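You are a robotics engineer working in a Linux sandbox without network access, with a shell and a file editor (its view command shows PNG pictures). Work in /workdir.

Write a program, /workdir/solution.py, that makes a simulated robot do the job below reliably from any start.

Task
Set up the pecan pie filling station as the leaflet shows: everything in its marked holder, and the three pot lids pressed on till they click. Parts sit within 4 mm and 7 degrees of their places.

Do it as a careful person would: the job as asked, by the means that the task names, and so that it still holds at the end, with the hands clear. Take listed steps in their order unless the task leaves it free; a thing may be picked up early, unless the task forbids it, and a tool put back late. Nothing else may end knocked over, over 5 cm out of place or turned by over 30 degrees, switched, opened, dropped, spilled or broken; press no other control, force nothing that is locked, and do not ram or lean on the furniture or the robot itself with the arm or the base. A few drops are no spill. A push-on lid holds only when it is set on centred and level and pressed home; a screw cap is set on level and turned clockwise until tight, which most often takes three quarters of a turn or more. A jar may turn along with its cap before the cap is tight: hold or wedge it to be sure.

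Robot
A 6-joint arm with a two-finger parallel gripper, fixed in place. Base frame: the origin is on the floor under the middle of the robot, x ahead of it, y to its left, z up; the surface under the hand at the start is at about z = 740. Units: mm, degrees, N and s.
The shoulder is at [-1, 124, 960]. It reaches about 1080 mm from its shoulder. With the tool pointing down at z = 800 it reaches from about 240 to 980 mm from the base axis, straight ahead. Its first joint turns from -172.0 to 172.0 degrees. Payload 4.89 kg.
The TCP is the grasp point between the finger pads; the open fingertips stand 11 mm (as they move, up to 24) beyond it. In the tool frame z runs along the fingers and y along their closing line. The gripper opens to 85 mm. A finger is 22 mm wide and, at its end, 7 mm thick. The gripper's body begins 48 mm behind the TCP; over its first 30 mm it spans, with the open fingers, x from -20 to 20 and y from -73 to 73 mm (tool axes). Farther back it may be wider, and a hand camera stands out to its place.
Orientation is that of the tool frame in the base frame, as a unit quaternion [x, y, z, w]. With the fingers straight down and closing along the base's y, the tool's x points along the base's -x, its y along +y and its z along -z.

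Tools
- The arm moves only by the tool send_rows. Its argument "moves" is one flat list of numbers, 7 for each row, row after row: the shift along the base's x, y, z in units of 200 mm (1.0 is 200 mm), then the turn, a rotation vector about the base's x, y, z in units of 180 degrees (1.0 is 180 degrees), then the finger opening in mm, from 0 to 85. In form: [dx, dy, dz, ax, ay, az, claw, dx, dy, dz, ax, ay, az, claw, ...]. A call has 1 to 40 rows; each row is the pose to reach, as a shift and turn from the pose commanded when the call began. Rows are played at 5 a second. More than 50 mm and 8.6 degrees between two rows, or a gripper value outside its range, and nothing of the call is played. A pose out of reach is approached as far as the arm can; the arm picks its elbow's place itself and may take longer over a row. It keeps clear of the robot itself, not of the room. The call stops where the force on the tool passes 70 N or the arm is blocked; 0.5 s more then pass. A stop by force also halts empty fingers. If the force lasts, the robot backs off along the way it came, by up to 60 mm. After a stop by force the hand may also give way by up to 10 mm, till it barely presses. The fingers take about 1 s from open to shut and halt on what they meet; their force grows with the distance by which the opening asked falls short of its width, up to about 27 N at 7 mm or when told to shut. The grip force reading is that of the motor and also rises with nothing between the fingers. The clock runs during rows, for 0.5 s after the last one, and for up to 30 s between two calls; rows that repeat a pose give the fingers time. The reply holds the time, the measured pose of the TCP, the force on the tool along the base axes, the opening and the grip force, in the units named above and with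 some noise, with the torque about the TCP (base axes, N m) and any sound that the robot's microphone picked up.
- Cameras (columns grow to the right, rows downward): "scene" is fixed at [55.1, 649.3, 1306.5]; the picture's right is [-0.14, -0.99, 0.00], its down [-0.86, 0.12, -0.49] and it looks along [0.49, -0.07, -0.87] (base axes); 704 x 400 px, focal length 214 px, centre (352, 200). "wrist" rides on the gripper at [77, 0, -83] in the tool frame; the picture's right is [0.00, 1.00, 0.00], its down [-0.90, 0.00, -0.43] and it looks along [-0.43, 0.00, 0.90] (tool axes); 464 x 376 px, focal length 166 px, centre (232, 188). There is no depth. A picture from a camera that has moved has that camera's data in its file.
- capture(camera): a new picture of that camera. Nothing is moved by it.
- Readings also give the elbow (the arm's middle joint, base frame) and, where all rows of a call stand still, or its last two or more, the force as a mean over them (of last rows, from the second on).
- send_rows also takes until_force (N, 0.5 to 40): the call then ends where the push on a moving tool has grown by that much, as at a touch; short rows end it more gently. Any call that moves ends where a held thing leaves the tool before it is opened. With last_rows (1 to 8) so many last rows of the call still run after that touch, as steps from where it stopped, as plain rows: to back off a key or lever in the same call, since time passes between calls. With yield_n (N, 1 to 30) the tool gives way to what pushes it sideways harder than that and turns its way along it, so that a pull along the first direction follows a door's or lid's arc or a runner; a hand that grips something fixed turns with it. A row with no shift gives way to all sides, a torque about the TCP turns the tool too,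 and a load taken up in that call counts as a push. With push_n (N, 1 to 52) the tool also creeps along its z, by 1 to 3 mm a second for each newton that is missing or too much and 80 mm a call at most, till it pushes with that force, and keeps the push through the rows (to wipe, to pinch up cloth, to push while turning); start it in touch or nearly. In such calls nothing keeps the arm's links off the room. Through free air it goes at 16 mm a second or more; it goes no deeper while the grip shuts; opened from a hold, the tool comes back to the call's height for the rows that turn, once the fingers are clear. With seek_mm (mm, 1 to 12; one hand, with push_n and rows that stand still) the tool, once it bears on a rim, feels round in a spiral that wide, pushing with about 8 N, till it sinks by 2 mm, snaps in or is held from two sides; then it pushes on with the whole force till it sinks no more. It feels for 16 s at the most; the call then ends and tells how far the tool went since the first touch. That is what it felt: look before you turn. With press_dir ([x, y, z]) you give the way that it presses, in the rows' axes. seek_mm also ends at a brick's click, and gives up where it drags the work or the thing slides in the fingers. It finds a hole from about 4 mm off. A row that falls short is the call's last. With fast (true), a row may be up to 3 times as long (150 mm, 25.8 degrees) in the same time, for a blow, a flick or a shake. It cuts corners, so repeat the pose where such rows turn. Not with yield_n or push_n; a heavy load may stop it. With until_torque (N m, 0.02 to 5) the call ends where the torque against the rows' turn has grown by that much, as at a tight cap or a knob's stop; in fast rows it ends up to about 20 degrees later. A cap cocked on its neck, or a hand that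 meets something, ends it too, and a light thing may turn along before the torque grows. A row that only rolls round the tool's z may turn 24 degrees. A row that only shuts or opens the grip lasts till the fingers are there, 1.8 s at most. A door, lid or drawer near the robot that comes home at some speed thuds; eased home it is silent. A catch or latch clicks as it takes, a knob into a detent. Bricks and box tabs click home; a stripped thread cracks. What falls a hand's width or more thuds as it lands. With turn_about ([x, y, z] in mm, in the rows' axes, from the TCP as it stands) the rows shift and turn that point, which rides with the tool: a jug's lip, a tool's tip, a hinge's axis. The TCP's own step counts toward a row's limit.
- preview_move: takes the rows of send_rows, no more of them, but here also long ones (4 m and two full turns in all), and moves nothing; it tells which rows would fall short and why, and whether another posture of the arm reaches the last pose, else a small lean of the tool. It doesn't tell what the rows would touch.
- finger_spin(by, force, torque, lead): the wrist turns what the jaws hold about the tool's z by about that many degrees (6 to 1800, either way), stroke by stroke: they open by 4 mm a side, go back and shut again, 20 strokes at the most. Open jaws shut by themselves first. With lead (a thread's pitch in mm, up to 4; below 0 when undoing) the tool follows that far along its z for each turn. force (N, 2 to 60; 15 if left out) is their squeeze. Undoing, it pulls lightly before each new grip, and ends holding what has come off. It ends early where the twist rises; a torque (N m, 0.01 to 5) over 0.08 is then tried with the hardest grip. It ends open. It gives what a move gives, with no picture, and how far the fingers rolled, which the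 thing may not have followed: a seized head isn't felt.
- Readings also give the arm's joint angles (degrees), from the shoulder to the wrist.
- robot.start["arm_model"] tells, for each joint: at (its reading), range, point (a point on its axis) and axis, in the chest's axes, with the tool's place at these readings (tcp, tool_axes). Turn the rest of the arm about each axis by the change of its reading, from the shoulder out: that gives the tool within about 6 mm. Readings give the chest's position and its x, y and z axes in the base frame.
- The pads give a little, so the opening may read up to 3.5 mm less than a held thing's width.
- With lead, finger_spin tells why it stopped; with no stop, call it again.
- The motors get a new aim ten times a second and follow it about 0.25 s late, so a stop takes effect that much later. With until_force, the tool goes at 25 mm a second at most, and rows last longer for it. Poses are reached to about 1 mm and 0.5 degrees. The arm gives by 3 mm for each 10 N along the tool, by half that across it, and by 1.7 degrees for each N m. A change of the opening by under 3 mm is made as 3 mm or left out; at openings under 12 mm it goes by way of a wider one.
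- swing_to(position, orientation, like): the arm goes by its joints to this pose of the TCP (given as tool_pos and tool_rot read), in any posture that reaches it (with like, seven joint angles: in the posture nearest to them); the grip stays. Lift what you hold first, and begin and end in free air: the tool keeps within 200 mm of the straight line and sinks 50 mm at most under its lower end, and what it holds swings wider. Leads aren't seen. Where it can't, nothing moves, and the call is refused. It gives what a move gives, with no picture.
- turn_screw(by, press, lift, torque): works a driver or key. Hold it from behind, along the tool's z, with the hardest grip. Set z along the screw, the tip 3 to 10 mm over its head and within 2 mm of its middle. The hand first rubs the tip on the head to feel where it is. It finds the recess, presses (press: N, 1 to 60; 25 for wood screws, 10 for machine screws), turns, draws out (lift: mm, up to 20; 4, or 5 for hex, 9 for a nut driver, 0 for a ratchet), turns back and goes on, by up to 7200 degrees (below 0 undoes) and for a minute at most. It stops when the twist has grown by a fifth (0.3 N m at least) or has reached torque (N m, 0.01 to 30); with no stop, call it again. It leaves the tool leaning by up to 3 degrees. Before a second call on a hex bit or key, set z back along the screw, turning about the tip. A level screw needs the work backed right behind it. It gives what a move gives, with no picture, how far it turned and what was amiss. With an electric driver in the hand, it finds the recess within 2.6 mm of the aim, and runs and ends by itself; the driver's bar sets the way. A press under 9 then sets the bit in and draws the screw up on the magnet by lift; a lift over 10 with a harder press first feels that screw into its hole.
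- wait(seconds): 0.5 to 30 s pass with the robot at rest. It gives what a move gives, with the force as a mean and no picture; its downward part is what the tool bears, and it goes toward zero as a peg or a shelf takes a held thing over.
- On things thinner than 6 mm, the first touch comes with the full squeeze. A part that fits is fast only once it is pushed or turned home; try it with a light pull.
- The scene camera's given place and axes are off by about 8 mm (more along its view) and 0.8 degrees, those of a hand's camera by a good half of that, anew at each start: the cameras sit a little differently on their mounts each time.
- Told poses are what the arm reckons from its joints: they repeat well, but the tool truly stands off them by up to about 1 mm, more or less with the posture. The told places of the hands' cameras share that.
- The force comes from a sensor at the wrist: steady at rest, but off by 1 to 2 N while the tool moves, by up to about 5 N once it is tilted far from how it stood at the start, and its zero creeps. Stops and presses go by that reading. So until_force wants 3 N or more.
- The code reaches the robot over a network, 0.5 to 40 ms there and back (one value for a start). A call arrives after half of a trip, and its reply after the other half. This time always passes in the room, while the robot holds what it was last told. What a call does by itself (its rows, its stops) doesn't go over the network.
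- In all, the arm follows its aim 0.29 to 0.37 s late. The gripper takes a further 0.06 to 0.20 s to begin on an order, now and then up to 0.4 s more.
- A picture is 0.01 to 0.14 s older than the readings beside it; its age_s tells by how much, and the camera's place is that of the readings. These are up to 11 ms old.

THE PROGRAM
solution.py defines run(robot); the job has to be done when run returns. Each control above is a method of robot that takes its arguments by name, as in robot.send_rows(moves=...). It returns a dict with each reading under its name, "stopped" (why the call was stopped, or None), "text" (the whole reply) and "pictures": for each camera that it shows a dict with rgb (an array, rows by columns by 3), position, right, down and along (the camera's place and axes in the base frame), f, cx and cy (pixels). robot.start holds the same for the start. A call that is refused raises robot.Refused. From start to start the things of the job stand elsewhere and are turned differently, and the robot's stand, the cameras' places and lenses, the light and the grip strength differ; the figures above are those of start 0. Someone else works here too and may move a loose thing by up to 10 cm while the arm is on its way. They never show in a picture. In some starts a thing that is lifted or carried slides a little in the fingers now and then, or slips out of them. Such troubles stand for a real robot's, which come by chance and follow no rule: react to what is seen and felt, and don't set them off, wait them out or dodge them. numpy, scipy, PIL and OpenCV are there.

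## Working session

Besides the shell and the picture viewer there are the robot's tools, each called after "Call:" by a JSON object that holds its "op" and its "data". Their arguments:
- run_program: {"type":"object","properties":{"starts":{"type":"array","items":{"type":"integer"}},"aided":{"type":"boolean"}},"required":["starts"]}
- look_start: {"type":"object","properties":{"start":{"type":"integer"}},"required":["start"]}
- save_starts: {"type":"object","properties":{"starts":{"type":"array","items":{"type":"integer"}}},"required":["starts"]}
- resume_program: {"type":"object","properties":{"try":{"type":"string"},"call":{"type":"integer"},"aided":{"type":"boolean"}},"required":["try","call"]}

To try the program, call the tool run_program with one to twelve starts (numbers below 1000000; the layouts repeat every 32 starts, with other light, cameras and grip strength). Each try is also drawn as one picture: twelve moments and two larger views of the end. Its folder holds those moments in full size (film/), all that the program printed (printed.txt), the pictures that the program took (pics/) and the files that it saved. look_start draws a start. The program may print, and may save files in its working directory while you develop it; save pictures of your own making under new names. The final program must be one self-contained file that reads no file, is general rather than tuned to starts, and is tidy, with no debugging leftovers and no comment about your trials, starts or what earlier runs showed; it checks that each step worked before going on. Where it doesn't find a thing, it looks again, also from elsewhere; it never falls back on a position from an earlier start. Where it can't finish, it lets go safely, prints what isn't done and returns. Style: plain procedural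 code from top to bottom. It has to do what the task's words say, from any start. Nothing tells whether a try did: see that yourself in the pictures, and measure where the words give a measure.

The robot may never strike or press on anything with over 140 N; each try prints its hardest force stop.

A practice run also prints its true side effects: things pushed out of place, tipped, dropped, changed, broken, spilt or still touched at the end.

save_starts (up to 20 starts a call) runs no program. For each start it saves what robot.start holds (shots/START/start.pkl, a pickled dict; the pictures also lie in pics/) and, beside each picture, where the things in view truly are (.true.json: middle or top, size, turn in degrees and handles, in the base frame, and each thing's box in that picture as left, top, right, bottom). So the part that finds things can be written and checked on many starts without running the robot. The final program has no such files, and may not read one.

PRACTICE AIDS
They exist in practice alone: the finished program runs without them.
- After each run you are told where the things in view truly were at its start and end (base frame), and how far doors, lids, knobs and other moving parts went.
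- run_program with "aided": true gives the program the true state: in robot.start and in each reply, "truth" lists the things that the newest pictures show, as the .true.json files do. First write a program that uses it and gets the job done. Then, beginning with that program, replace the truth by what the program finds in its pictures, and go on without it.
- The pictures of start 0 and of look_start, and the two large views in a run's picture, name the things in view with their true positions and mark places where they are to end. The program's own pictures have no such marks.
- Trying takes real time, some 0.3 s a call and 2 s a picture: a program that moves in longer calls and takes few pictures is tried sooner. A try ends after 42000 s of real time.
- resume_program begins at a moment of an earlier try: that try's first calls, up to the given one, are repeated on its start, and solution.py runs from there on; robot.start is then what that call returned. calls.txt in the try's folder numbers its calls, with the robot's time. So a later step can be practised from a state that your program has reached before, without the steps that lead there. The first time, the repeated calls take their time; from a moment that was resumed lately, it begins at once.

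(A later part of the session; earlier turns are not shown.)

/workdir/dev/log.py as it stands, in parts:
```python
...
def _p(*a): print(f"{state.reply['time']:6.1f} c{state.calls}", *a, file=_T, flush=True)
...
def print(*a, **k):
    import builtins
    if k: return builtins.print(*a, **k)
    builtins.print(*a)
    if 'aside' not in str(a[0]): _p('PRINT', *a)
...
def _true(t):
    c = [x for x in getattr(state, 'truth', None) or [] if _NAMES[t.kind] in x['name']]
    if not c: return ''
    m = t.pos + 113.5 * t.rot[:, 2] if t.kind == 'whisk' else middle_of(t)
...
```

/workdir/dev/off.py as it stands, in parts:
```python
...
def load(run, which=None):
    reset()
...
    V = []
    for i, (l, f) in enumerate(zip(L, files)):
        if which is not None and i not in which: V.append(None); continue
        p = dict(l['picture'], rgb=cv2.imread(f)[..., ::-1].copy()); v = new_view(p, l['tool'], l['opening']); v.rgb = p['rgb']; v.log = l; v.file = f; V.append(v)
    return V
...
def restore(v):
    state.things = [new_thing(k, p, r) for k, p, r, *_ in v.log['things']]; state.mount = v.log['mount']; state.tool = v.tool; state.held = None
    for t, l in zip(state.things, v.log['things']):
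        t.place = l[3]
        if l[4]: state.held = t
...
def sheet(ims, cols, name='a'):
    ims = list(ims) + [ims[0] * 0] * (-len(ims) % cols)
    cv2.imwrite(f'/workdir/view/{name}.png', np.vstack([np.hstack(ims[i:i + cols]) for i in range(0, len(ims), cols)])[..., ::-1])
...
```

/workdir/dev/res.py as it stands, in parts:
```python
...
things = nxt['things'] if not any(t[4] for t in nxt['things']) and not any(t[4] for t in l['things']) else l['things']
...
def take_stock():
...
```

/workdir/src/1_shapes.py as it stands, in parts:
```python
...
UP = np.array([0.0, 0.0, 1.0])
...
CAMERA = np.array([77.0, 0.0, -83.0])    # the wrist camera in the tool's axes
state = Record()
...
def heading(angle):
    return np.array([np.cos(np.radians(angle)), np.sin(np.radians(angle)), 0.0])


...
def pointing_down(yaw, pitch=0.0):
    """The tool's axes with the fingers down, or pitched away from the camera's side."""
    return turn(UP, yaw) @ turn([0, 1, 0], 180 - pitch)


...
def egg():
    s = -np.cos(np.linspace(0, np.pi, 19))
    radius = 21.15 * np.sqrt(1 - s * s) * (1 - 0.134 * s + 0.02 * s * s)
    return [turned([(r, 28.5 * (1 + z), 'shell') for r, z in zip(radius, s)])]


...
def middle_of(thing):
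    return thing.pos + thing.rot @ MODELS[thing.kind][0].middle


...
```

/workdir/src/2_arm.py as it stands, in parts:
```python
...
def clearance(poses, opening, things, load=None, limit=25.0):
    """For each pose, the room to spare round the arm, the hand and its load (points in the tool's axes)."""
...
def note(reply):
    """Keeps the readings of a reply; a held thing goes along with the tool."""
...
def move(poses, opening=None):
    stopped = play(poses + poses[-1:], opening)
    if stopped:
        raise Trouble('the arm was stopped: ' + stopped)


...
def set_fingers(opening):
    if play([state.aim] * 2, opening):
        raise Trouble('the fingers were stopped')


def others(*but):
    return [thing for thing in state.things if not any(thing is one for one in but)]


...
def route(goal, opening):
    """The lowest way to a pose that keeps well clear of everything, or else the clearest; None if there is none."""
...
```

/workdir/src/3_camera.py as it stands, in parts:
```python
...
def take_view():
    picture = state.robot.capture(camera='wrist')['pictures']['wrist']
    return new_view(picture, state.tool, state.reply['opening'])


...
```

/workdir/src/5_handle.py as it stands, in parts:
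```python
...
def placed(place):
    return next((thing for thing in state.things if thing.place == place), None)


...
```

```bash
cd /workdir; ps aux | grep -v grep | grep python | head; cat /tmp/bash_jobs.1000/10f3c676f347/stdout /tmp/bash_jobs.1000/10f3c676f347/stderr; cat /tmp/w0.py; tail -30 /tmp/w.py; cat dev/eggs.py dev/off.py dev/log.py dev/mk.sh dev/res.py dev/t.py
```

```text
{} bias -0.33 sd 1.01 max 3.9 gap sd 0.21 | regress [0.88 0.14 0.81] sd 0.98
exec(open('/workdir/dev/eggs.py').read())
from multiprocessing import Pool
S=sets(['runs/014_start%d'%s for s in (1,4,9,15,19,24)]+['runs/017_start24'])
_o=outline; P=dict(cut=0,near=999,space='lab',reg=.5,centre=None,wl=.45)
def outline(thing,view,itself=None):
    p,n,w=_o(thing,view,itself)
    k=p[:,2]>TRAY_TOP+P['cut'] if thing.kind=='egg' else np.linalg.norm(p-P['centre'],axis=1)<P['near']
    return p[k],n[k],w[k]
def model(R,H,a,b,n=19):
    s=-np.cos(np.linspace(0,np.pi,n)); r=R*np.sqrt(1-s*s)*(1-a*s+b*s*s); MODELS['egg']=[turned([(x,H*(1+z),'shell') for x,z in zip(r,s)])]
for s in S:
    for v in s.views: v.lab0=v.lab.copy(); v.pos0=v.pos.copy()
def ev(opts):
    P.update(cut=0,near=999,space='lab',reg=.5,wl=.45,model=(21.15,28.5,.134,.02,19)); P.update(opts); model(*P['model']); rows=[]
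    for s in S:
        restore(s.views[0]); tray=state.tray=state.things[0]; t=state.things[s.k]; P['centre']=middle_of(t)
        for v in s.views:
            x=v.rgb.astype(np.float32)/255
            v.lab={'lab':v.lab0*np.float32([P['wl']/.45,1,1]),'rgb':x*60,'lin':x**2.2*70}[P['space']].astype(np.float32); v.pos=v.pos0
        cut=P['cut']; P['cut']=0; fit(t,s.views,[4,4,3,8,8,8],(5,3,2)); P['cut']=cut
        for v in s.views:
            if P['reg']>0: c=copy_of(tray); fit(c,[v],[P['reg']]*3+[0,0,0],(3,2,1.5),itself=tray); v.pos=v.pos0-(c.pos-tray.pos)
        for k in range(P.get('own',0)):
            for v in s.views: c=copy_of(t); fit(c,[v],[.5]*3+[0,0,0],(2,),itself=t); v.pos=v.pos-(c.pos-t.pos)
            fit(t,s.views,[4,4,3,8,8,8],(2,))
        fit(t,s.views,[4,4,3,8,8,8],(3,2,1.5,1.5)); P['own']=P.get('own',0)
        rows.append((s.true['tilt'],tilt_of(t),np.hypot(*(middle_of(t)-seat_of(t.place).pos)[:2])))
    P['own']=0
    R=np.array(rows); R=R[R[:,0]<13]; e=R[:,1]-R[:,0]; A=np.c_[R[:,1:],np.ones(len(R))]; c=np.linalg.lstsq(A,R[:,0],rcond=None)[0]
    return f"{opts} bias {e.mean():.2f} sd {e.std():.2f} max {abs(e-e.mean()).max():.1f} gap sd {np.std(R[:,2]-.05*R[:,0]):.2f} | regress {c.round(2)} sd {np.std(A@c-R[:,0]):.2f}"
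def go(L):
    with Pool(2) as p:
        for r in p.imap(ev,L): print(r,flush=True)
def outline(thing,view,itself=None):
    p,n,w=_o(thing,view,itself)
    k=p[:,2]>TRAY_TOP+P['cut'] if thing.kind=='egg' else np.linalg.norm(p-P['centre'],axis=1)<P['near']
    return p[k],n[k],w[k]
def model(R,H,a,b,n=19):
    s=-np.cos(np.linspace(0,np.pi,n)); r=R*np.sqrt(1-s*s)*(1-a*s+b*s*s); MODELS['egg']=[turned([(x,H*(1+z),'shell') for x,z in zip(r,s)])]
for s in S:
    for v in s.views: v.lab0=v.lab.copy(); v.pos0=v.pos.copy()
def ev(opts):
    P.update(cut=0,near=999,space='lab',reg=.5,wl=.45,model=(21.15,28.5,.134,.02,19)); P.update(opts); model(*P['model']); rows=[]
    for s in S:
        restore(s.views[0]); tray=state.tray=state.things[0]; t=state.things[s.k]; P['centre']=middle_of(t)
        for v in s.views:
            x=v.rgb.astype(np.float32)/255
            v.lab={'lab':v.lab0*np.float32([P['wl']/.45,1,1]),'rgb':x*60,'lin':x**2.2*70}[P['space']].astype(np.float32); v.pos=v.pos0
        cut=P['cut']; P['cut']=0; fit(t,s.views,[4,4,3,8,8,8],(5,3,2)); P['cut']=cut
        for v in s.views:
            if P['reg']>0: c=copy_of(tray); fit(c,[v],[P['reg']]*3+[0,0,0],(3,2,1.5),itself=tray); v.pos=v.pos0-(c.pos-tray.pos)
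        for k in range(P.get('own',0)):
            for v in s.views: c=copy_of(t); fit(c,[v],[.5]*3+[0,0,0],(2,),itself=t); v.pos=v.pos-(c.pos-t.pos)
            fit(t,s.views,[4,4,3,8,8,8],(2,))
        fit(t,s.views,[4,4,3,8,8,8],(3,2,1.5,1.5)); P['own']=P.get('own',0)
        rows.append((s.true['tilt'],tilt_of(t),np.hypot(*(middle_of(t)-seat_of(t.place).pos)[:2])))
    P['own']=0
    R=np.array(rows); R=R[R[:,0]<13]; e=R[:,1]-R[:,0]; A=np.c_[R[:,1:],np.ones(len(R))]; c=np.linalg.lstsq(A,R[:,0],rcond=None)[0]
    return f"{opts} bias {e.mean():.2f} sd {e.std():.2f} max {abs(e-e.mean()).max():.1f} gap sd {np.std(R[:,2]-.05*R[:,0]):.2f} | regress {c.round(2)} sd {np.std(A@c-R[:,0]):.2f}"
def go(L):
    with Pool(2) as p:
        for r in p.imap(ev,L): print(r,flush=True)
go([{},dict(cut=17),dict(cut=17,near=45,reg=1),dict(cut=17,near=90,reg=1),dict(cut=17,space='rgb'),dict(cut=17,space='lin'),dict(cut=17,own=3),dict(cut=14),dict(cut=20),dict(cut=17,wl=.25)])
exec(open('/workdir/dev/off.py').read())
def sets(runs, placed=True):
    out=[]
    for run in runs:
        L=pickle.load(open(run+'/log.pkl','rb')); groups=[]
        for i,l in enumerate(L):
            if l['tag']=='look<look_closely':
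                if groups and groups[-1][-1]==i-1 and all(np.allclose(a[1],b[1]) for a,b in zip(l['things'],L[i-1]['things'])): groups[-1].append(i)
                else: groups.append([i])
        V=load(run,[i for g in groups for i in g])
        for g in groups:
            vs=[V[i] for i in g]; restore(vs[0])
            t=min(state.things,key=lambda t:sum(np.linalg.norm(project(v,middle_of(t))-[232,188]) for v in vs))
            if t.kind=='egg' and bool(t.place)==placed:
                c=[x for v in vs for x in v.log['truth'] if 'brown egg' in x['name']]
                out.append(Record(run=run,views=vs,k=[o is t for o in state.things].index(True),true=min(c,key=lambda x:np.linalg.norm(middle_of(t)-x['centre']))))
    return out
def refit(s, views=None):
    restore(s.views[0]); t=state.things[s.k]
    if not t.place: settle(t, s.views, (6,4,2.5,1.5))
    r=fit(t,views or s.views,[4,4,3,8,8,8],(5,3,2,1.5,1.5)); return t,r
"""offline helpers"""
import glob, pickle, sys, os, json, time
os.environ['OMP_NUM_THREADS'] = '1'
exec(''.join(open(f).read() for f in sorted(glob.glob('/workdir/src/*.py'))))
np.set_printoptions(suppress=True, linewidth=200, precision=2)
NAMES = dict(tray='tray', leaflet='leaflet', flat='egg flat', bowl='bowl', egg='brown egg', syrup='syrup', bourbon='bourbon', sugar='sugar', pecans='pecan pot', chocolate='chocolate', lid='lid', whisk='whisk')
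def reset():
    state.clicks = 0; state.robot = Record(preview_move=lambda moves: dict(text=''))
    state.hands, state.things, state.held, state.opening, state.mount, state.wood = {}, [], None, 85, np.zeros(6), np.array([5.1, .2, -.33])
def load(run, which=None):
    reset()
    L = pickle.load(open(f'{run}/log.pkl', 'rb')); files = sorted(glob.glob(f'{run}/pics/*_wrist.png'), key=lambda f: int(f.split('/')[-1].split('_')[0])); files = files[-len(L):]
    V = []
    for i, (l, f) in enumerate(zip(L, files)):
        if which is not None and i not in which: V.append(None); continue
        p = dict(l['picture'], rgb=cv2.imread(f)[..., ::-1].copy()); v = new_view(p, l['tool'], l['opening']); v.rgb = p['rgb']; v.log = l; v.file = f; V.append(v)
    return V
def truth0(run):
    s = int(run.rstrip('/').split('start')[1]) % 32
    T = json.load(open(f'/workdir/shots/{s}/pics/000_scene.true.json'))['things'] + json.load(open(f'/workdir/shots/{s}/pics/000_wrist.true.json'))['things']
    for l in pickle.load(open(f'{run}/log.pkl', 'rb'))[:7]: T += l['truth'] or []
    out = []
    for t in T:
        if not any(t['name'] == o['name'] and np.linalg.norm(np.subtract(t['centre'], o['centre'])) < 25 for o in out): out.append(t)
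    return out
def restore(v):
    state.things = [new_thing(k, p, r) for k, p, r, *_ in v.log['things']]; state.mount = v.log['mount']; state.tool = v.tool; state.held = None
    for t, l in zip(state.things, v.log['things']):
        t.place = l[3]
        if l[4]: state.held = t
def draw(v, things, s=2, crop=None):
    im = cv2.resize(v.rgb, None, fx=s, fy=s, interpolation=cv2.INTER_CUBIC)
    for t in things:
        for u in project(v, outline(t, v)[0]): cv2.circle(im, tuple(np.round((u + .5) * s - .5).astype(int)), 1, (0, 255, 255), -1)
    if crop is not None:
        c = (project(v, middle_of(things[0])) + .5) * s; im = cv2.warpAffine(im, np.array([[1, 0, round(crop / 2 - c[0])], [0, 1, round(crop / 2 - c[1])]], float), (crop, crop))
    return im
def sheet(ims, cols, name='a'):
    ims = list(ims) + [ims[0] * 0] * (-len(ims) % cols)
    cv2.imwrite(f'/workdir/view/{name}.png', np.vstack([np.hstack(ims[i:i + cols]) for i in range(0, len(ims), cols)])[..., ::-1])
def load_old(run):
    reset(); V = []
    for tag, r in pickle.load(open(run + '/log.pkl', 'rb')):
        p = r['pictures'].get('wrist')
        if p is None: continue
        v = new_view(p, (np.array(r['tool_pos']), Rotation.from_quat(r['tool_rot']).as_matrix()), r['opening']); v.rgb = p['rgb']; v.tag = tag; v.truth = r['truth']; V.append(v)
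    state.mount = np.load('/workdir/dev/tray2.npy')[:6]
    return V
def nearest(V, t, n):
    s = [(np.linalg.norm(camera(v)[0] - middle_of(t)), i) for i, v in enumerate(V) if (np.abs(project(v, middle_of(t)) - [232, 130]) < [190, 100]).all()]
    return [V[i] for _, i in sorted(s)[:n]]

# ---- development only
import pickle as _pk, sys as _sys, time as _time
_LOG = []; _T = open('trace.txt', 'w')
np.set_printoptions(suppress=True, precision=1, linewidth=220)
def _p(*a): print(f"{state.reply['time']:6.1f} c{state.calls}", *a, file=_T, flush=True)
state.calls = 0
def print(*a, **k):
    import builtins
    if k: return builtins.print(*a, **k)
    builtins.print(*a)
    if 'aside' not in str(a[0]): _p('PRINT', *a)
_NAMES = dict(tray='tray', leaflet='leaflet', flat='egg flat', bowl='bowl', egg='brown egg', syrup='syrup', bourbon='bourbon', sugar='sugar', pecans='pecan pot', chocolate='chocolate', lid='lid', whisk='whisk')
def _true(t):
    c = [x for x in getattr(state, 'truth', None) or [] if _NAMES[t.kind] in x['name']]
    if not c: return ''
    m = t.pos + 113.5 * t.rot[:, 2] if t.kind == 'whisk' else middle_of(t)
    x = min(c, key=lambda x: np.linalg.norm(m - x['centre'])); return f"[true-me {x['centre'] - m} tilt {x['tilt']}]"
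def take_view():
    q = state.robot.capture(camera='wrist'); p = q['pictures']['wrist']; state.calls += 1
    _LOG.append(dict(picture={k: v for k, v in p.items() if k != 'rgb'}, tool=state.tool, opening=state.reply['opening'], truth=q.get('truth'),
        tag=_sys._getframe(1).f_code.co_name + '<' + _sys._getframe(2).f_code.co_name, time=state.reply['time'], mount=np.array(state.mount), table=getattr(state, 'table', None), call=state.calls,
        things=[(t.kind, t.pos.copy(), t.rot.copy(), t.place, t is state.held) for t in state.things]))
    _pk.dump(_LOG, open('log.pkl', 'wb')); state.truth = q.get('truth')
    return new_view(p, state.tool, state.reply['opening'])
def _wrap(name, fmt):
    f = globals()[name]
    def g(*a, **k):
        t0 = _time.process_time(); r = f(*a, **k); m = fmt(r, *a, **k)
        if m is not None: _p(f'v{len(_LOG)-1}', name, m, f'({_time.process_time()-t0:.0f}s)' if _time.process_time() - t0 > 3 else '')
        return r
    globals()[name] = g
_note = note
def note(reply):
    _note(reply); state.calls += reply is not state.robot.start
    h = [l for l in reply['text'].split('\n') if l.startswith('heard')]
    if h or (reply['stopped'] and 'as was asked' not in reply['stopped']): _p('!!', reply['stopped'], h, state.tool[0], reply['wrist_force'], reply['opening'])
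_fit = fit
def fit(thing, *a, **k):
    r = _fit(thing, *a, **k); state.last_fit = np.round(r, 2).tolist(); return r
_wrap('search', lambda r, kind, *a, **k: f"{kind} {[(round(t.merit, 2).item(), middle_of(t).round().tolist(), round(tilt_of(t))) for t in r]}" if len(_LOG) > 7 or len(r) < COUNTS.get(kind, 1) or min(t.merit for t in r) < .25 else None)
_wrap('calibrate', lambda r, v: f'{state.mount} {state.last_fit} z {state.tray.pos[2]:.1f}')
_wrap('look_closely', lambda r, t, *a: f'{t.kind} {state.last_fit} {middle_of(t)} tilt {tilt_of(t):.1f} az {bearing(t.rot[:, 2]):.0f} {_true(t)}')
_wrap('still_there', lambda r, t, v: f'{t.kind} {r} {state.last_fit} {_true(t)}')
_wrap('pick_up', lambda r, t, w: f"{t.kind} {r} score {w.score:.0f} beta {between(w.grip.rot[:, 2], -UP) * np.sign(-w.grip.rot[2, 0]):.0f} tilt {between(w.pose[1][:, 2], -UP):.0f} open {w.opening:.0f} width {state.reply['opening']} grip {state.reply['grip_force']}")
_lih = look_in_hand
def look_in_hand(view):
    a = state.in_hand; r = _lih(view); b = state.in_hand
    _p(f'v{len(_LOG)-1} in hand {r:.2f} foot {b[0] - a[0]} turn {Rotation.from_matrix(b[1] @ a[1].T).as_rotvec(degrees=True)} width {state.reply["opening"]} tilt {tilt_of(state.held):.1f} {_true(state.held)}'); return r
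_wrap('seen_seat', lambda r, s, v: f'{r - s.pos} {state.last_fit}')
_wrap('centre_on', lambda r, p: f'err {state.held.pos - p} F {state.reply["wrist_force"]}')
_wrap('creep', lambda r, by, f: f"{r} foot z {state.held.pos[2]:.1f} xy {state.held.pos[:2]} F {state.reply['wrist_force']}" if state.held else f"touched F {state.reply['wrist_force']}" if r else None)
_wrap('press_lid', lambda r, l: f'{r}')
_wrap('sits_well', lambda r, t: f'{t.place} {r} ' + (f'off {(middle_of(t) - seat_of(t.place).pos - UP * MODELS[t.kind][0].middle[2])}' if t.place else ''))
_wrap('find_again', lambda r, t: f'{t.kind}')
_wrap('try_step', lambda r, k, p: f'{p} {r} -----------------')
#!/bin/bash
cd /workdir; cat src/*.py "$@" > solution.py; (cd /tmp && python3 -c "import runpy; runpy.run_path('/workdir/solution.py')") && wc -l solution.py
"""res.py run view_index step_index [extra.py] -> solution.py that resumes with the state as logged at that view"""
import sys, pickle, base64, glob
run, i, step = sys.argv[1], int(sys.argv[2]), int(sys.argv[3])
L = pickle.load(open(run + '/log.pkl', 'rb')); l = L[i]; nxt = L[min(i + 1, len(L) - 1)]
things = nxt['things'] if not any(t[4] for t in nxt['things']) and not any(t[4] for t in l['things']) else l['things']
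blob = base64.b64encode(pickle.dumps(dict(things=[(k, p.tolist(), r.tolist(), pl, h) for k, p, r, pl, h in things], mount=l['mount'].tolist(), table=l['table'].tolist(), opening=l['opening']))).decode()
src = ''.join(open(f).read() for f in sorted(glob.glob('/workdir/src/*.py'))) + open('/workdir/dev/log.py').read()
src += f'''
import base64 as _b
_S = _pk.loads(_b.b64decode("{blob}"))
STEPS = STEPS[{step}:]
def take_stock():
    state.mount, state.table = np.array(_S['mount']), np.array(_S['table'])
    state.opening = _S['opening']
    for k, p, r, pl, h in _S['things']:
        t = new_thing(k, p, r); t.place = pl; state.things.append(t)
        if k == 'tray': state.tray = t
        if h:
            state.held, state.width, state.opening = t, _S['opening'], (37.5 if k == 'egg' else 0)
            state.in_hand = (t.pos - state.tool[0]) @ state.tool[1], state.tool[1].T @ t.rot
'''
for f in sys.argv[4:]: src += open(f).read()
open('/workdir/solution.py', 'w').write(src); print('resume call', l['call'] - 1)
"""short digest of traces: t.py runs..."""
import sys,re
for r in sys.argv[1:]:
    L=open(r+'/trace.txt').read().split('\n'); print('=====',r, L[-2][:12])
    for i,l in enumerate(L):
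        if ('!!' in l and "None ['heard: snap']" not in l) or 'PRINT' in l or ' search ' in l or 'find_again' in l or ('False' in l and 'try_step' not in l and 'sits_well egg' not in l) or 'touched' in l: print(l[:200])
        elif ' in hand ' in l:
            n=[float(x) for x in re.findall(r'-?\d+\.\d*',l.split('in hand')[1].split('width')[0])]
            if n[0]<.5 or max(map(abs,n[1:4]))>5 or max(map(abs,n[4:7]))>3: print(l[:200])
    e=[]
    for i,l in enumerate(L):
        m=re.search(r'sits_well egg (\d) (\w+)',l)
        if m:
            q=re.search(r'tilt ([\d.]+) az.*?(?:tilt (\d+)\])?\s*(\(.*)?$',L[i-1])
            if q: e.append(f"{m[1]}:{q[1]}({q[2]}){'' if m[2]=='False' else '*'}")
    print('eggs',' '.join(e))
```

```bash
cd /workdir; pkill -f /tmp/w.py; sleep 1; free -m; grep -n "egg\|try_step" runs/014_start24/trace.txt | cut -c1-170 | tail -42; ls runs/017_start24; cat dev/ed.py; tail -60 solution.py | cut -c1-200
```

```text
               total        used        free      shared  buff/cache   available
Mem:            3984         408        3675          13          49        3576
Swap:              0           0           0
68: 376.4 c198 v56 still_there egg True [0.99, 72.26, 0.18] [true-me [-0.9 -0.1 -0.4] tilt 8] 
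69: 384.2 c202 v56 pick_up egg True score 54 beta 0 tilt 6 open 58 width 42.5 grip 19.1 
74: 421.8 c228 v61 look_closely egg [0.92, 297.27, 0.28] [519.3  13.4 779.4] tilt 7.4 az 120 [true-me [-1.3  0.6 -0.4] tilt 10] 
75: 421.8 c228 v61 sits_well egg 1 False off [-2.1  1.9 -0.6] 
76: 421.8 c228 v61 try_step egg 1 False ----------------- 
77: 425.7 c230 v62 still_there egg True [1.0, 70.67, 0.14] [true-me [-1.1  0.7 -0.4] tilt 10] 
78: 433.7 c234 v62 pick_up egg True score 53 beta 0 tilt 7 open 58 width 41.7 grip 18.5 
83: 471.0 c260 v67 look_closely egg [0.94, 288.19, 0.24] [521.1  14.5 779.4] tilt 6.2 az 106 [true-me [-1.1  0.5 -0.4] tilt 10] 
84: 471.0 c260 v67 sits_well egg 1 False off [-0.3  2.9 -0.6] 
85: 471.0 c260 v67 try_step egg 1 False ----------------- 
86: 474.6 c262 v68 still_there egg True [1.0, 72.38, 0.16] [true-me [-1.   0.7 -0.4] tilt 10] 
87: 483.0 c266 v68 pick_up egg True score 54 beta 0 tilt 6 open 58 width 42.9 grip 16.0 
92: 521.9 c292 v73 look_closely egg [0.92, 297.08, 0.31] [520.1  13.7 779.2] tilt 7.7 az 116 [true-me [-1.1  0.3 -0.2] tilt 10] 
93: 521.9 c292 v73 sits_well egg 1 False off [-1.3  2.2 -0.7] 
94: 521.9 c292 v73 try_step egg 1 False ----------------- 
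95: 525.8 c294 v74 still_there egg True [1.0, 70.73, 0.12] [true-me [-1.1  0.1 -0.2] tilt 10] 
96: 534.1 c298 v74 pick_up egg True score 54 beta 0 tilt 8 open 58 width 41.7 grip 17.7 
101: 563.4 c316 v79 look_closely egg [0.96, 286.21, 0.24] [520.7  14.2 779.2] tilt 6.7 az 112 [true-me [-0.7  0.8 -0.2] tilt 10] 
102: 563.4 c316 v79 sits_well egg 1 False off [-0.7  2.7 -0.8] 
103: 563.4 c316 v79 try_step egg 1 False ----------------- 
104: 567.1 c318 v80 still_there egg True [1.0, 71.54, 0.14] [true-me [-0.9  0.7 -0.2] tilt 10] 
105: 575.1 c322 v80 pick_up egg True score 53 beta 0 tilt 7 open 58 width 41.7 grip 17.1 
110: 609.5 c345 v85 look_closely egg [0.97, 285.02, 0.22] [521.3  14.5 779.3] tilt 8.0 az 86 [true-me [-1.3  0.5 -0.3] tilt 11] 
111: 609.5 c345 v85 sits_well egg 1 False off [-0.   3.  -0.6] 
112: 609.5 c345 v85 try_step egg 1 False ----------------- 
113: 613.2 c347 v86 still_there egg True [1.0, 69.47, 0.14] [true-me [-1.3  0.4 -0.3] tilt 11] 
114: 621.8 c351 v86 pick_up egg True score 54 beta 0 tilt 8 open 58 width 42.9 grip 16.4 
119: 656.8 c375 v91 look_closely egg [0.98, 282.54, 0.22] [518.3  10.6 778.9] tilt 12.9 az -160 [true-me [-0.3  0.4  0.1] tilt 14] 
120: 656.8 c375 v91 sits_well egg 1 False off [-3.  -0.9 -1. ] 
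121: 656.8 c375 v91 try_step egg 1 False ----------------- 
122: 660.5 c377 v92 still_there egg True [1.0, 71.33, 0.19] [true-me [-0.4  0.2  0.1] tilt 14] 
123: 668.8 c381 v92 pick_up egg True score 53 beta 0 tilt 13 open 58 width 41.0 grip 16.7 
128: 705.0 c405 v97 look_closely egg [0.94, 312.71, 0.28] [521.4  14.4 779.4] tilt 9.3 az 94 [true-me [-0.4  0.6 -0.4] tilt 11] 
129: 705.0 c405 v97 sits_well egg 1 False off [ 0.1  2.9 -0.6] 
130: 705.0 c405 v97 try_step egg 1 False ----------------- 
138: 738.7 c421 v101 try_step syrup True ----------------- 
146: 768.8 c437 v105 try_step bourbon True ----------------- 
165: 835.3 c472 v115 try_step sugar False ----------------- (4s)
439:1269.0 c845 v205 try_step chocolate True ----------------- 
465:1308.2 c868 v209 try_step chocolate lid True ----------------- 
476:1364.5 c892 v217 try_step whisk True ----------------- 
477:1366.2 c893 PRINT not done: egg 1, sugar, pecans, sugar lid, pecans lid
calls.txt
film
film.png
log.pkl
pics
printed.txt
solution.py
trace.txt
def sub(f, a, b, n=1):
    f='/workdir/'+f; s=open(f).read(); assert s.count(a)>=1, (f,a); assert n!=1 or s.count(a)==1, (f,a,s.count(a)); open(f,'w').write(s.replace(a,b))
def fun(f, name, new):
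    """replace a whole top-level function"""
    import re
    f='/workdir/'+f; s=open(f).read(); m=re.search(r'^def '+name+r'\(.*?(?=^\S|\Z)(?<!^)|^def '+name+r'\(.*?\n(?=\n\n\S)|^def '+name+r'\(.*\Z', s, re.S|re.M) if 0 else None
    i=s.index('\ndef '+name+'(')+1; m=re.search(r'\n\n+(?=\S)', s[i:]); j=i+m.start() if m else len(s.rstrip('\n'))
    open(f,'w').write(s[:i]+new.strip('\n')+s[j:])
        return r
    globals()[name] = g
_note = note
def note(reply):
    _note(reply); state.calls += reply is not state.robot.start
    h = [l for l in reply['text'].split('\n') if l.startswith('heard')]
    if h or (reply['stopped'] and 'as was asked' not in reply['stopped']): _p('!!', reply['stopped'], h, state.tool[0], reply['wrist_force'], reply['opening'])
_fit = fit
def fit(thing, *a, **k):
    r = _fit(thing, *a, **k); state.last_fit = np.round(r, 2).tolist(); return r
_wrap('search', lambda r, kind, *a, **k: f"{kind} {[(round(t.merit, 2).item(), middle_of(t).round().tolist(), round(tilt_of(t))) for t in r]}" if len(_LOG) > 7 or len(r) < COUNTS.get(kind, 1) or min(t
_wrap('calibrate', lambda r, v: f'{state.mount} {state.last_fit} z {state.tray.pos[2]:.1f}')
_wrap('look_closely', lambda r, t, *a: f'{t.kind} {state.last_fit} {middle_of(t)} tilt {tilt_of(t):.1f} az {bearing(t.rot[:, 2]):.0f} {_true(t)}')
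_wrap('still_there', lambda r, t, v: f'{t.kind} {r} {state.last_fit} {_true(t)}')
_wrap('pick_up', lambda r, t, w: f"{t.kind} {r} score {w.score:.0f} beta {between(w.grip.rot[:, 2], -UP) * np.sign(-w.grip.rot[2, 0]):.0f} tilt {between(w.pose[1][:, 2], -UP):.0f} open {w.opening:.0f}
_lih = look_in_hand
def look_in_hand(view):
    a = state.in_hand; r = _lih(view); b = state.in_hand
    _p(f'v{len(_LOG)-1} in hand {r:.2f} foot {b[0] - a[0]} turn {Rotation.from_matrix(b[1] @ a[1].T).as_rotvec(degrees=True)} width {state.reply["opening"]} tilt {tilt_of(state.held):.1f} {_true(state
_wrap('seen_seat', lambda r, s, v: f'{r - s.pos} {state.last_fit}')
_wrap('centre_on', lambda r, p: f'err {state.held.pos - p} F {state.reply["wrist_force"]}')
_wrap('creep', lambda r, by, f: f"{r} foot z {state.held.pos[2]:.1f} xy {state.held.pos[:2]} F {state.reply['wrist_force']}" if state.held else f"touched F {state.reply['wrist_force']}" if r else None
_wrap('press_lid', lambda r, l: f'{r}')
_wrap('sits_well', lambda r, t: f'{t.place} {r} ' + (f'off {(middle_of(t) - seat_of(t.place).pos - UP * MODELS[t.kind][0].middle[2])}' if t.place else ''))
_wrap('find_again', lambda r, t: f'{t.kind}')
_wrap('try_step', lambda r, k, p: f'{p} {r} -----------------')

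import base64 as _b
_S = _pk.loads(_b.b64decode("gASVjQkAAAAAAAB9lCiMBnRoaW5nc5RdlCgojAR0cmF5lF2UKEdAgtinRr9jkEdAMjkilqnyH0dAh3xTWfkmEWVdlChdlChHv8HFfc2rLjNHP++wqOBoIRJHAAAAAAAAAABlXZQoR7/vsKjgaCEVR7/BxX3Nqy4zRwAAAAAAAAA
STEPS = STEPS[1:]
def take_stock():
    state.mount, state.table = np.array(_S['mount']), np.array(_S['table'])
    state.opening = _S['opening']
    for k, p, r, pl, h in _S['things']:
        t = new_thing(k, p, r); t.place = pl; state.things.append(t)
        if k == 'tray': state.tray = t
        if h:
            state.held, state.width, state.opening = t, _S['opening'], (37.5 if k == 'egg' else 0)
            state.in_hand = (t.pos - state.tool[0]) @ state.tool[1], state.tool[1].T @ t.rot
def run(robot):
    state.robot, state.hands, state.things, state.held = robot, {}, [], None
    state.mount, state.wood, state.opening, state.clicks = np.zeros(6), np.array([5.1, 0.2, -0.33]), 85, 0
    note(robot.start); state.aim = state.tool; take_stock()
    egg = placed('egg 3'); global centre_on
    keep = centre_on; n = 0
    for rep in range(2):
      for f, u, c in ((0, 0, 0), (.8, 3, 0), (1.3, 2.5, 0), (1.8, 2, 0), (1.3, 2.5, 1)):
        for ang in (0, 90, 180, 270):
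            if (ang // 90 + rep) % 2 and f in (0, 1.8): continue
            centre_on = keep if c else (lambda p: None)
            seat = seat_of('egg 3'); way = plan(egg, seat, GRIPS['egg'])
            if not pick_up(egg, way): print('no pick'); return
            d = heading(bearing(state.tool[1][:, 0]) + ang)
            seat.pos = seat.pos + f * d; seat.rot = turn(np.cross(UP, d), u)
            if not c: seat.place = 'egg 3'
            state.lift = c
            set_down(seat); inh = _true(egg); F = state.reply['wrist_force']; let_go(); egg.place = 'egg 3'
            look_closely(egg); off = middle_of(egg) - seat_of('egg 3').pos
            x = min([x for x in state.truth if 'brown egg' in x['name']], key=lambda x: np.linalg.norm(middle_of(egg) - x['centre']))
            _p('EXP', f, u, c, ang, f'true {x["tilt"]} me {tilt_of(egg):.1f} dir {wrap(bearing(off) - bearing(d)):.0f} off {np.hypot(*off[:2]):.1f} F {F} in hand {inh[-3:]}')
```

```bash
cd /workdir; cat > /tmp/x1.py <<'E'

def close_pose(target, yaw, steep, reach, aside):
    rot = pointing_down(yaw, 64.5 + aside - steep)
    eye = target + reach * (UP * np.sin(np.radians(steep)) - heading(yaw) * np.cos(np.radians(steep)))
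    return eye - rot @ CAMERA, rot
def close_look(egg):
    out = []
    for yaw in range(-180, 180, 30):
        for steep, reach, aside in ((25, 68, 20), (32, 68, 20), (40, 68, 20)):
            pose = close_pose(middle_of(egg), yaw, steep, reach, aside)
            gap = clearance([pose], 85, others())[0]
            way = route(pose, 85) if gap > 4 else None
            if way:
                move(way, 85); out.append(take_view()); _p('VIEW', egg.place, yaw, steep, round(gap), _true(egg)); break
    return out
def run(robot):
    state.robot, state.hands, state.things, state.held = robot, {}, [], None
    state.mount, state.wood, state.opening, state.clicks = np.zeros(6), np.array([5.1, 0.2, -0.33]), 85, 0
    note(robot.start); state.aim = state.tool; take_stock()
    for p in ('egg 1', 'egg 2', 'egg 3'):
        close_look(placed(p))
E
python3 dev/res.py runs/014_start24 97 1 /tmp/x1.py
cat > /tmp/a.py <<'E'
exec(open('/workdir/dev/off.py').read())
exec(open('/tmp/x1.py').read())
V=load('runs/014_start24',[97]); restore(V[97]); state.tray=state.things[0]
for p in ('egg 1','egg 2','egg 3'):
    e=placed(p); print(p, e.pos)
    for yaw in range(-180,180,30): print(yaw,[clearance([close_pose(middle_of(e),yaw,*a)],85,others())[0].round() for a in ((18,68,20),(25,68,20),(32,68,20),(40,68,20),(25,60,20),(25,68,12),(25,68,26))])
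E
python3 /tmp/a.py | sed 's/np.float64//g'
```

```text
resume call 404
egg 1 [521.16  12.05 751.36]
-180 [(-999.0), (-999.0), (-999.0), (-999.0), (-999.0), (-999.0), (-999.0)]
-150 [(-20.0), (-23.0), (-13.0), (-6.0), (-15.0), (-20.0), (-21.0)]
-120 [(-18.0), (-20.0), (-13.0), (-5.0), (-14.0), (-20.0), (-19.0)]
-90 [(11.0), (12.0), (12.0), (13.0), (14.0), (12.0), (12.0)]
-60 [(5.0), (6.0), (2.0), (-7.0), (5.0), (-5.0), (11.0)]
-30 [(6.0), (3.0), (2.0), (-1.0), (-0.0), (-2.0), (11.0)]
0 [(3.0), (-1.0), (-4.0), (-7.0), (-3.0), (-3.0), (3.0)]
30 [(18.0), (10.0), (1.0), (0.0), (2.0), (7.0), (17.0)]
60 [(-11.0), (-9.0), (-5.0), (-2.0), (-11.0), (-7.0), (-10.0)]
90 [(-21.0), (-17.0), (-11.0), (-4.0), (-16.0), (-16.0), (-17.0)]
120 [(4.0), (3.0), (2.0), (-1.0), (-0.0), (-3.0), (7.0)]
150 [(-999.0), (-999.0), (-999.0), (-999.0), (-999.0), (-999.0), (-999.0)]
egg 2 [511.25 -64.9  751.34]
-180 [(-999.0), (-999.0), (21.0), (19.0), (-999.0), (13.0), (-999.0)]
-150 [(6.0), (12.0), (7.0), (3.0), (11.0), (0.0), (14.0)]
-120 [(-11.0), (-9.0), (-5.0), (1.0), (-11.0), (-7.0), (-10.0)]
-90 [(-21.0), (-17.0), (-12.0), (-3.0), (-16.0), (-16.0), (-18.0)]
-60 [(-2.0), (8.0), (3.0), (-6.0), (5.0), (-2.0), (7.0)]
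-30 [(5.0), (22.0), (21.0), (19.0), (16.0), (14.0), (12.0)]
0 [(23.0), (21.0), (20.0), (19.0), (18.0), (11.0), (25.0)]
30 [(-5.0), (6.0), (7.0), (3.0), (10.0), (-1.0), (3.0)]
60 [(-13.0), (-10.0), (-5.0), (1.0), (-9.0), (-9.0), (-10.0)]
90 [(-21.0), (-17.0), (-9.0), (0.0), (-17.0), (-17.0), (-16.0)]
120 [(6.0), (9.0), (1.0), (-7.0), (5.0), (-5.0), (12.0)]
150 [(-999.0), (-999.0), (-999.0), (-999.0), (-999.0), (-999.0), (-999.0)]
egg 3 [ 499.   -140.57  751.01]
-180 [(7.0), (16.0), (24.0), (25.0), (12.0), (17.0), (14.0)]
-150 [(6.0), (2.0), (-4.0), (-11.0), (-5.0), (-2.0), (6.0)]
-120 [(-13.0), (-10.0), (-6.0), (-8.0), (-9.0), (-10.0), (-11.0)]
-90 [(-22.0), (-17.0), (-10.0), (-1.0), (-18.0), (-18.0), (-16.0)]
-60 [(-11.0), (2.0), (9.0), (8.0), (2.0), (1.0), (-2.0)]
-30 [(-5.0), (5.0), (10.0), (11.0), (2.0), (6.0), (1.0)]
0 [(-22.0), (-20.0), (-16.0), (-16.0), (-18.0), (-21.0), (-20.0)]
30 [(-5.0), (5.0), (6.0), (2.0), (2.0), (-1.0), (2.0)]
60 [(-3.0), (2.0), (10.0), (6.0), (4.0), (3.0), (4.0)]
90 [(-21.0), (-17.0), (-11.0), (1.0), (-11.0), (-15.0), (-18.0)]
120 [(-999.0), (-999.0), (-0.0), (-8.0), (-999.0), (-3.0), (-999.0)]
150 [(-999.0), (-999.0), (-999.0), (-999.0), (-999.0), (-999.0), (-999.0)]
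```

```bash
cd /workdir; cat > /tmp/a.py <<'E'
exec(open('/workdir/dev/off.py').read())
exec(open('/tmp/x1.py').read())
V=load('runs/014_start24',[97]); restore(V[97]); state.tray=state.things[0]
for p in ('egg 1','egg 2','egg 3'):
    e=placed(p); print(p, e.pos)
    for yaw in range(-180,180,30): print(yaw,[int(clearance([close_pose(middle_of(e),yaw,*a)],20,others())[0]) for a in ((18,68,20),(25,68,20),(32,68,20),(40,68,20),(25,60,20),(25,68,12),(25,68,26),(25,80,26),(32,80,26),(40,80,26))])
E
python3 /tmp/a.py | sed 's/np.float64//g'
```

```text
egg 1 [521.16  12.05 751.36]
-180 [-999, -999, -999, -999, -999, -999, -999, -999, -999, -999]
-150 [-20, -22, -13, -5, -14, -19, -21, -25, -16, -7]
-120 [-18, -20, -13, -6, -13, -20, -19, -25, -15, -7]
-90 [11, 4, -4, -12, -1, -7, 12, 10, 10, 7]
-60 [6, 16, 11, 6, 13, 6, 17, 23, 23, 17]
-30 [8, 18, 19, 16, 17, 10, 15, 24, 25, 25]
0 [11, 14, 11, 11, 11, 10, 19, 17, 20, 14]
30 [7, -1, -1, -3, -2, 4, 6, -999, -999, 0]
60 [-11, -8, -4, -2, -10, -7, -9, -2, 1, 0]
90 [-20, -17, -11, -2, -15, -15, -17, -11, -5, 2]
120 [6, 7, 9, 13, 4, 9, 6, 13, 15, 19]
150 [-999, -999, -999, -999, -999, -999, -999, -999, -999, -999]
egg 2 [511.25 -64.9  751.34]
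-180 [-999, -999, 20, 21, -999, 11, -999, -999, -999, 25]
-150 [5, 15, 20, 21, 11, 11, 13, 19, 25, 25]
-120 [-11, -8, -4, -4, -10, -7, -9, -3, 0, 6]
-90 [-20, -17, -11, -7, -15, -16, -17, -11, -6, 2]
-60 [-2, 8, 9, 12, 4, 9, 7, 13, 15, 19]
-30 [5, 18, 20, 21, 15, 11, 11, 21, 25, 25]
0 [18, 18, 19, 20, 20, 10, 25, -999, -999, 25]
30 [-5, 5, 13, 17, 9, 7, 3, -999, 3, 11]
60 [-13, -9, -4, -6, -8, -9, -10, -7, -1, 6]
90 [-21, -16, -9, -12, -17, -17, -15, -17, -9, 2]
120 [6, 13, 11, 6, 10, 6, 12, 17, 19, 18]
150 [-999, -999, -999, -999, -999, -999, -999, -999, -999, -999]
egg 3 [ 499.   -140.57  751.01]
-180 [6, 5, 0, -6, 0, 0, 7, 18, 10, 3]
-150 [5, 12, 9, 5, 9, 9, 13, 18, 15, 11]
-120 [-13, -10, -5, 1, -9, -9, -10, -7, -2, 5]
-90 [-21, -17, -10, 0, -18, -17, -16, -18, -10, 1]
-60 [-11, 5, 12, 8, 7, 7, -2, 5, 12, 18]
-30 [-4, 4, 9, 11, 1, 6, 1, 0, 9, 11]
0 [-21, -20, -16, -15, -17, -21, -19, -999, -999, -15]
30 [-4, 4, 7, 9, 1, 6, 2, 0, 6, 8]
60 [0, 6, 1, -5, 3, -1, 5, 5, 13, 11]
90 [-21, -17, -11, -8, -11, -15, -18, -22, -9, -1]
120 [-999, -999, 1, 7, -999, -1, -999, -999, -999, 5]
150 [-999, -999, -999, -999, -999, -999, -999, -999, -999, -999]
```

```bash
cd /workdir; python3 - <<'E'
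s=open('/tmp/x1.py').read()
s=s.replace("((25, 68, 20), (32, 68, 20), (40, 68, 20))","((25, 68, 22), (25, 76, 24), (32, 72, 22), (40, 72, 22))").replace("85, others()","20, others()").replace("route(pose, 85) if gap > 4","route(pose, 20) if gap > 6").replace("move(way, 85)","move(way, 20)").replace("take_stock()\n","take_stock(); set_fingers(20)\n")
open('/tmp/x1.py','w').write(s)
E
python3 dev/res.py runs/014_start24 97 1 /tmp/x1.py
```

```text
resume call 404
```

Call:
{"op": "resume_program", "data": {"try": "014_start24", "call": 404, "aided": true}}

```text
start 24: the program ran to its end; ended at 781 s after 160 calls; force stops 0; side effects: none; picture: runs/018_start24/film.png
truly, at the start (base frame, mm): filling station tray middle [602.0, 18.0, 763.0], turned -98.0 degrees; small mixing bowl middle [637.0, 415.0, 778.0], turned -44.0 degrees; brown egg middle [474.0, 434.0, 772.0], turned -163.0 degrees; brown egg middle [379.0, 578.0, 759.0], turned -140.0 degrees; brown egg middle [397.0, 287.0, 759.0], turned 12.0 degrees; sugar pot middle [515.0, -261.0, 782.0], turned 88.0 degrees; pecan pot middle [607.0, -264.0, 782.0], turned -72.0 degrees; chocolate chip pot middle [564.0, -442.0, 782.0], turned 3.0 degrees; corn syrup bottle middle [395.0, -431.0, 807.0], turned 58.0 degrees; bourbon bottle middle [408.0, -144.0, 796.0], turned 122.0 degrees; short whisk middle [384.0, 117.0, 759.0], turned -90.0 degrees; pot lid middle [429.0, -325.0, 747.0], turned -115.0 degrees; pot lid middle [817.0, -180.0, 747.0], turned -151.0 degrees; pot lid middle [827.0, -318.0, 747.0], turned -156.0 degrees; leaflet middle [898.0, 126.0, 873.0], turned -90.0 degrees; egg flat middle [445.0, 400.0, 749.0], turned -90.0 degrees
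truly, at the end (base frame, mm): filling station tray middle [602.0, 18.0, 763.0], turned -98.0 degrees; small mixing bowl middle [641.0, 125.0, 789.0], turned -43.0 degrees; brown egg middle [521.0, 15.0, 779.0], turned -170.0 degrees; brown egg middle [498.0, -143.0, 779.0], turned -16.0 degrees; brown egg middle [512.0, -63.0, 779.0], turned 46.0 degrees; sugar pot middle [515.0, -261.0, 782.0], turned 88.0 degrees; pecan pot middle [607.0, -264.0, 782.0], turned -72.0 degrees; corn syrup bottle middle [395.0, -431.0, 807.0], turned 58.0 degrees; bourbon bottle middle [408.0, -144.0, 796.0], turned 122.0 degrees; short whisk middle [384.0, 117.0, 759.0], turned -90.0 degrees; pot lid middle [429.0, -325.0, 747.0], turned -115.0 degrees; pot lid middle [817.0, -180.0, 747.0], turned -151.0 degrees; pot lid middle [827.0, -318.0, 747.0], turned -156.0 degrees
```

```bash
cd /workdir; grep VIEW runs/018_start24/trace.txt; cat > /tmp/a.py <<'E'
exec(open('/workdir/dev/off.py').read())
V=load('runs/018_start24'); restore(V[0])
sheet([v.rgb for v in V[:12]],4)
E
python3 /tmp/a.py
```

```text
 716.5 c3 VIEW egg 1 -60 25 16 [true-me [-0.4  0.6 -0.5] tilt 11]
 718.2 c5 VIEW egg 1 -30 25 22 [true-me [-0.4  0.6 -0.5] tilt 11]
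 719.9 c7 VIEW egg 1 0 25 14 [true-me [-0.4  0.6 -0.5] tilt 11]
 725.5 c9 VIEW egg 1 120 25 8 [true-me [-0.4  0.6 -0.5] tilt 11]
 740.3 c12 VIEW egg 2 -60 25 8 [true-me [-0.3 -0.1 -0.7] tilt 5]
 742.0 c14 VIEW egg 2 -30 25 19 [true-me [-0.3 -0.1 -0.7] tilt 5]
 743.6 c16 VIEW egg 2 0 25 21 [true-me [-0.3 -0.1 -0.7] tilt 5]
 748.5 c18 VIEW egg 2 30 32 10 [true-me [-0.3 -0.1 -0.7] tilt 5]
 754.1 c20 VIEW egg 2 120 25 13 [true-me [-0.3 -0.1 -0.7] tilt 5]
 767.9 c23 VIEW egg 3 -60 25 6 [true-me [-1.2  0.4 -0.4] tilt 7]
 769.6 c25 VIEW egg 3 -30 32 9 [true-me [-1.2  0.4 -0.4] tilt 7]
 774.5 c27 VIEW egg 3 30 32 7 [true-me [-1.2  0.4 -0.4] tilt 7]
 776.4 c29 VIEW egg 3 60 25 6 [true-me [-1.2  0.4 -0.4] tilt 7]
 781.3 c31 VIEW egg 3 120 40 7 [true-me [-1.2  0.4 -0.4] tilt 7]
```

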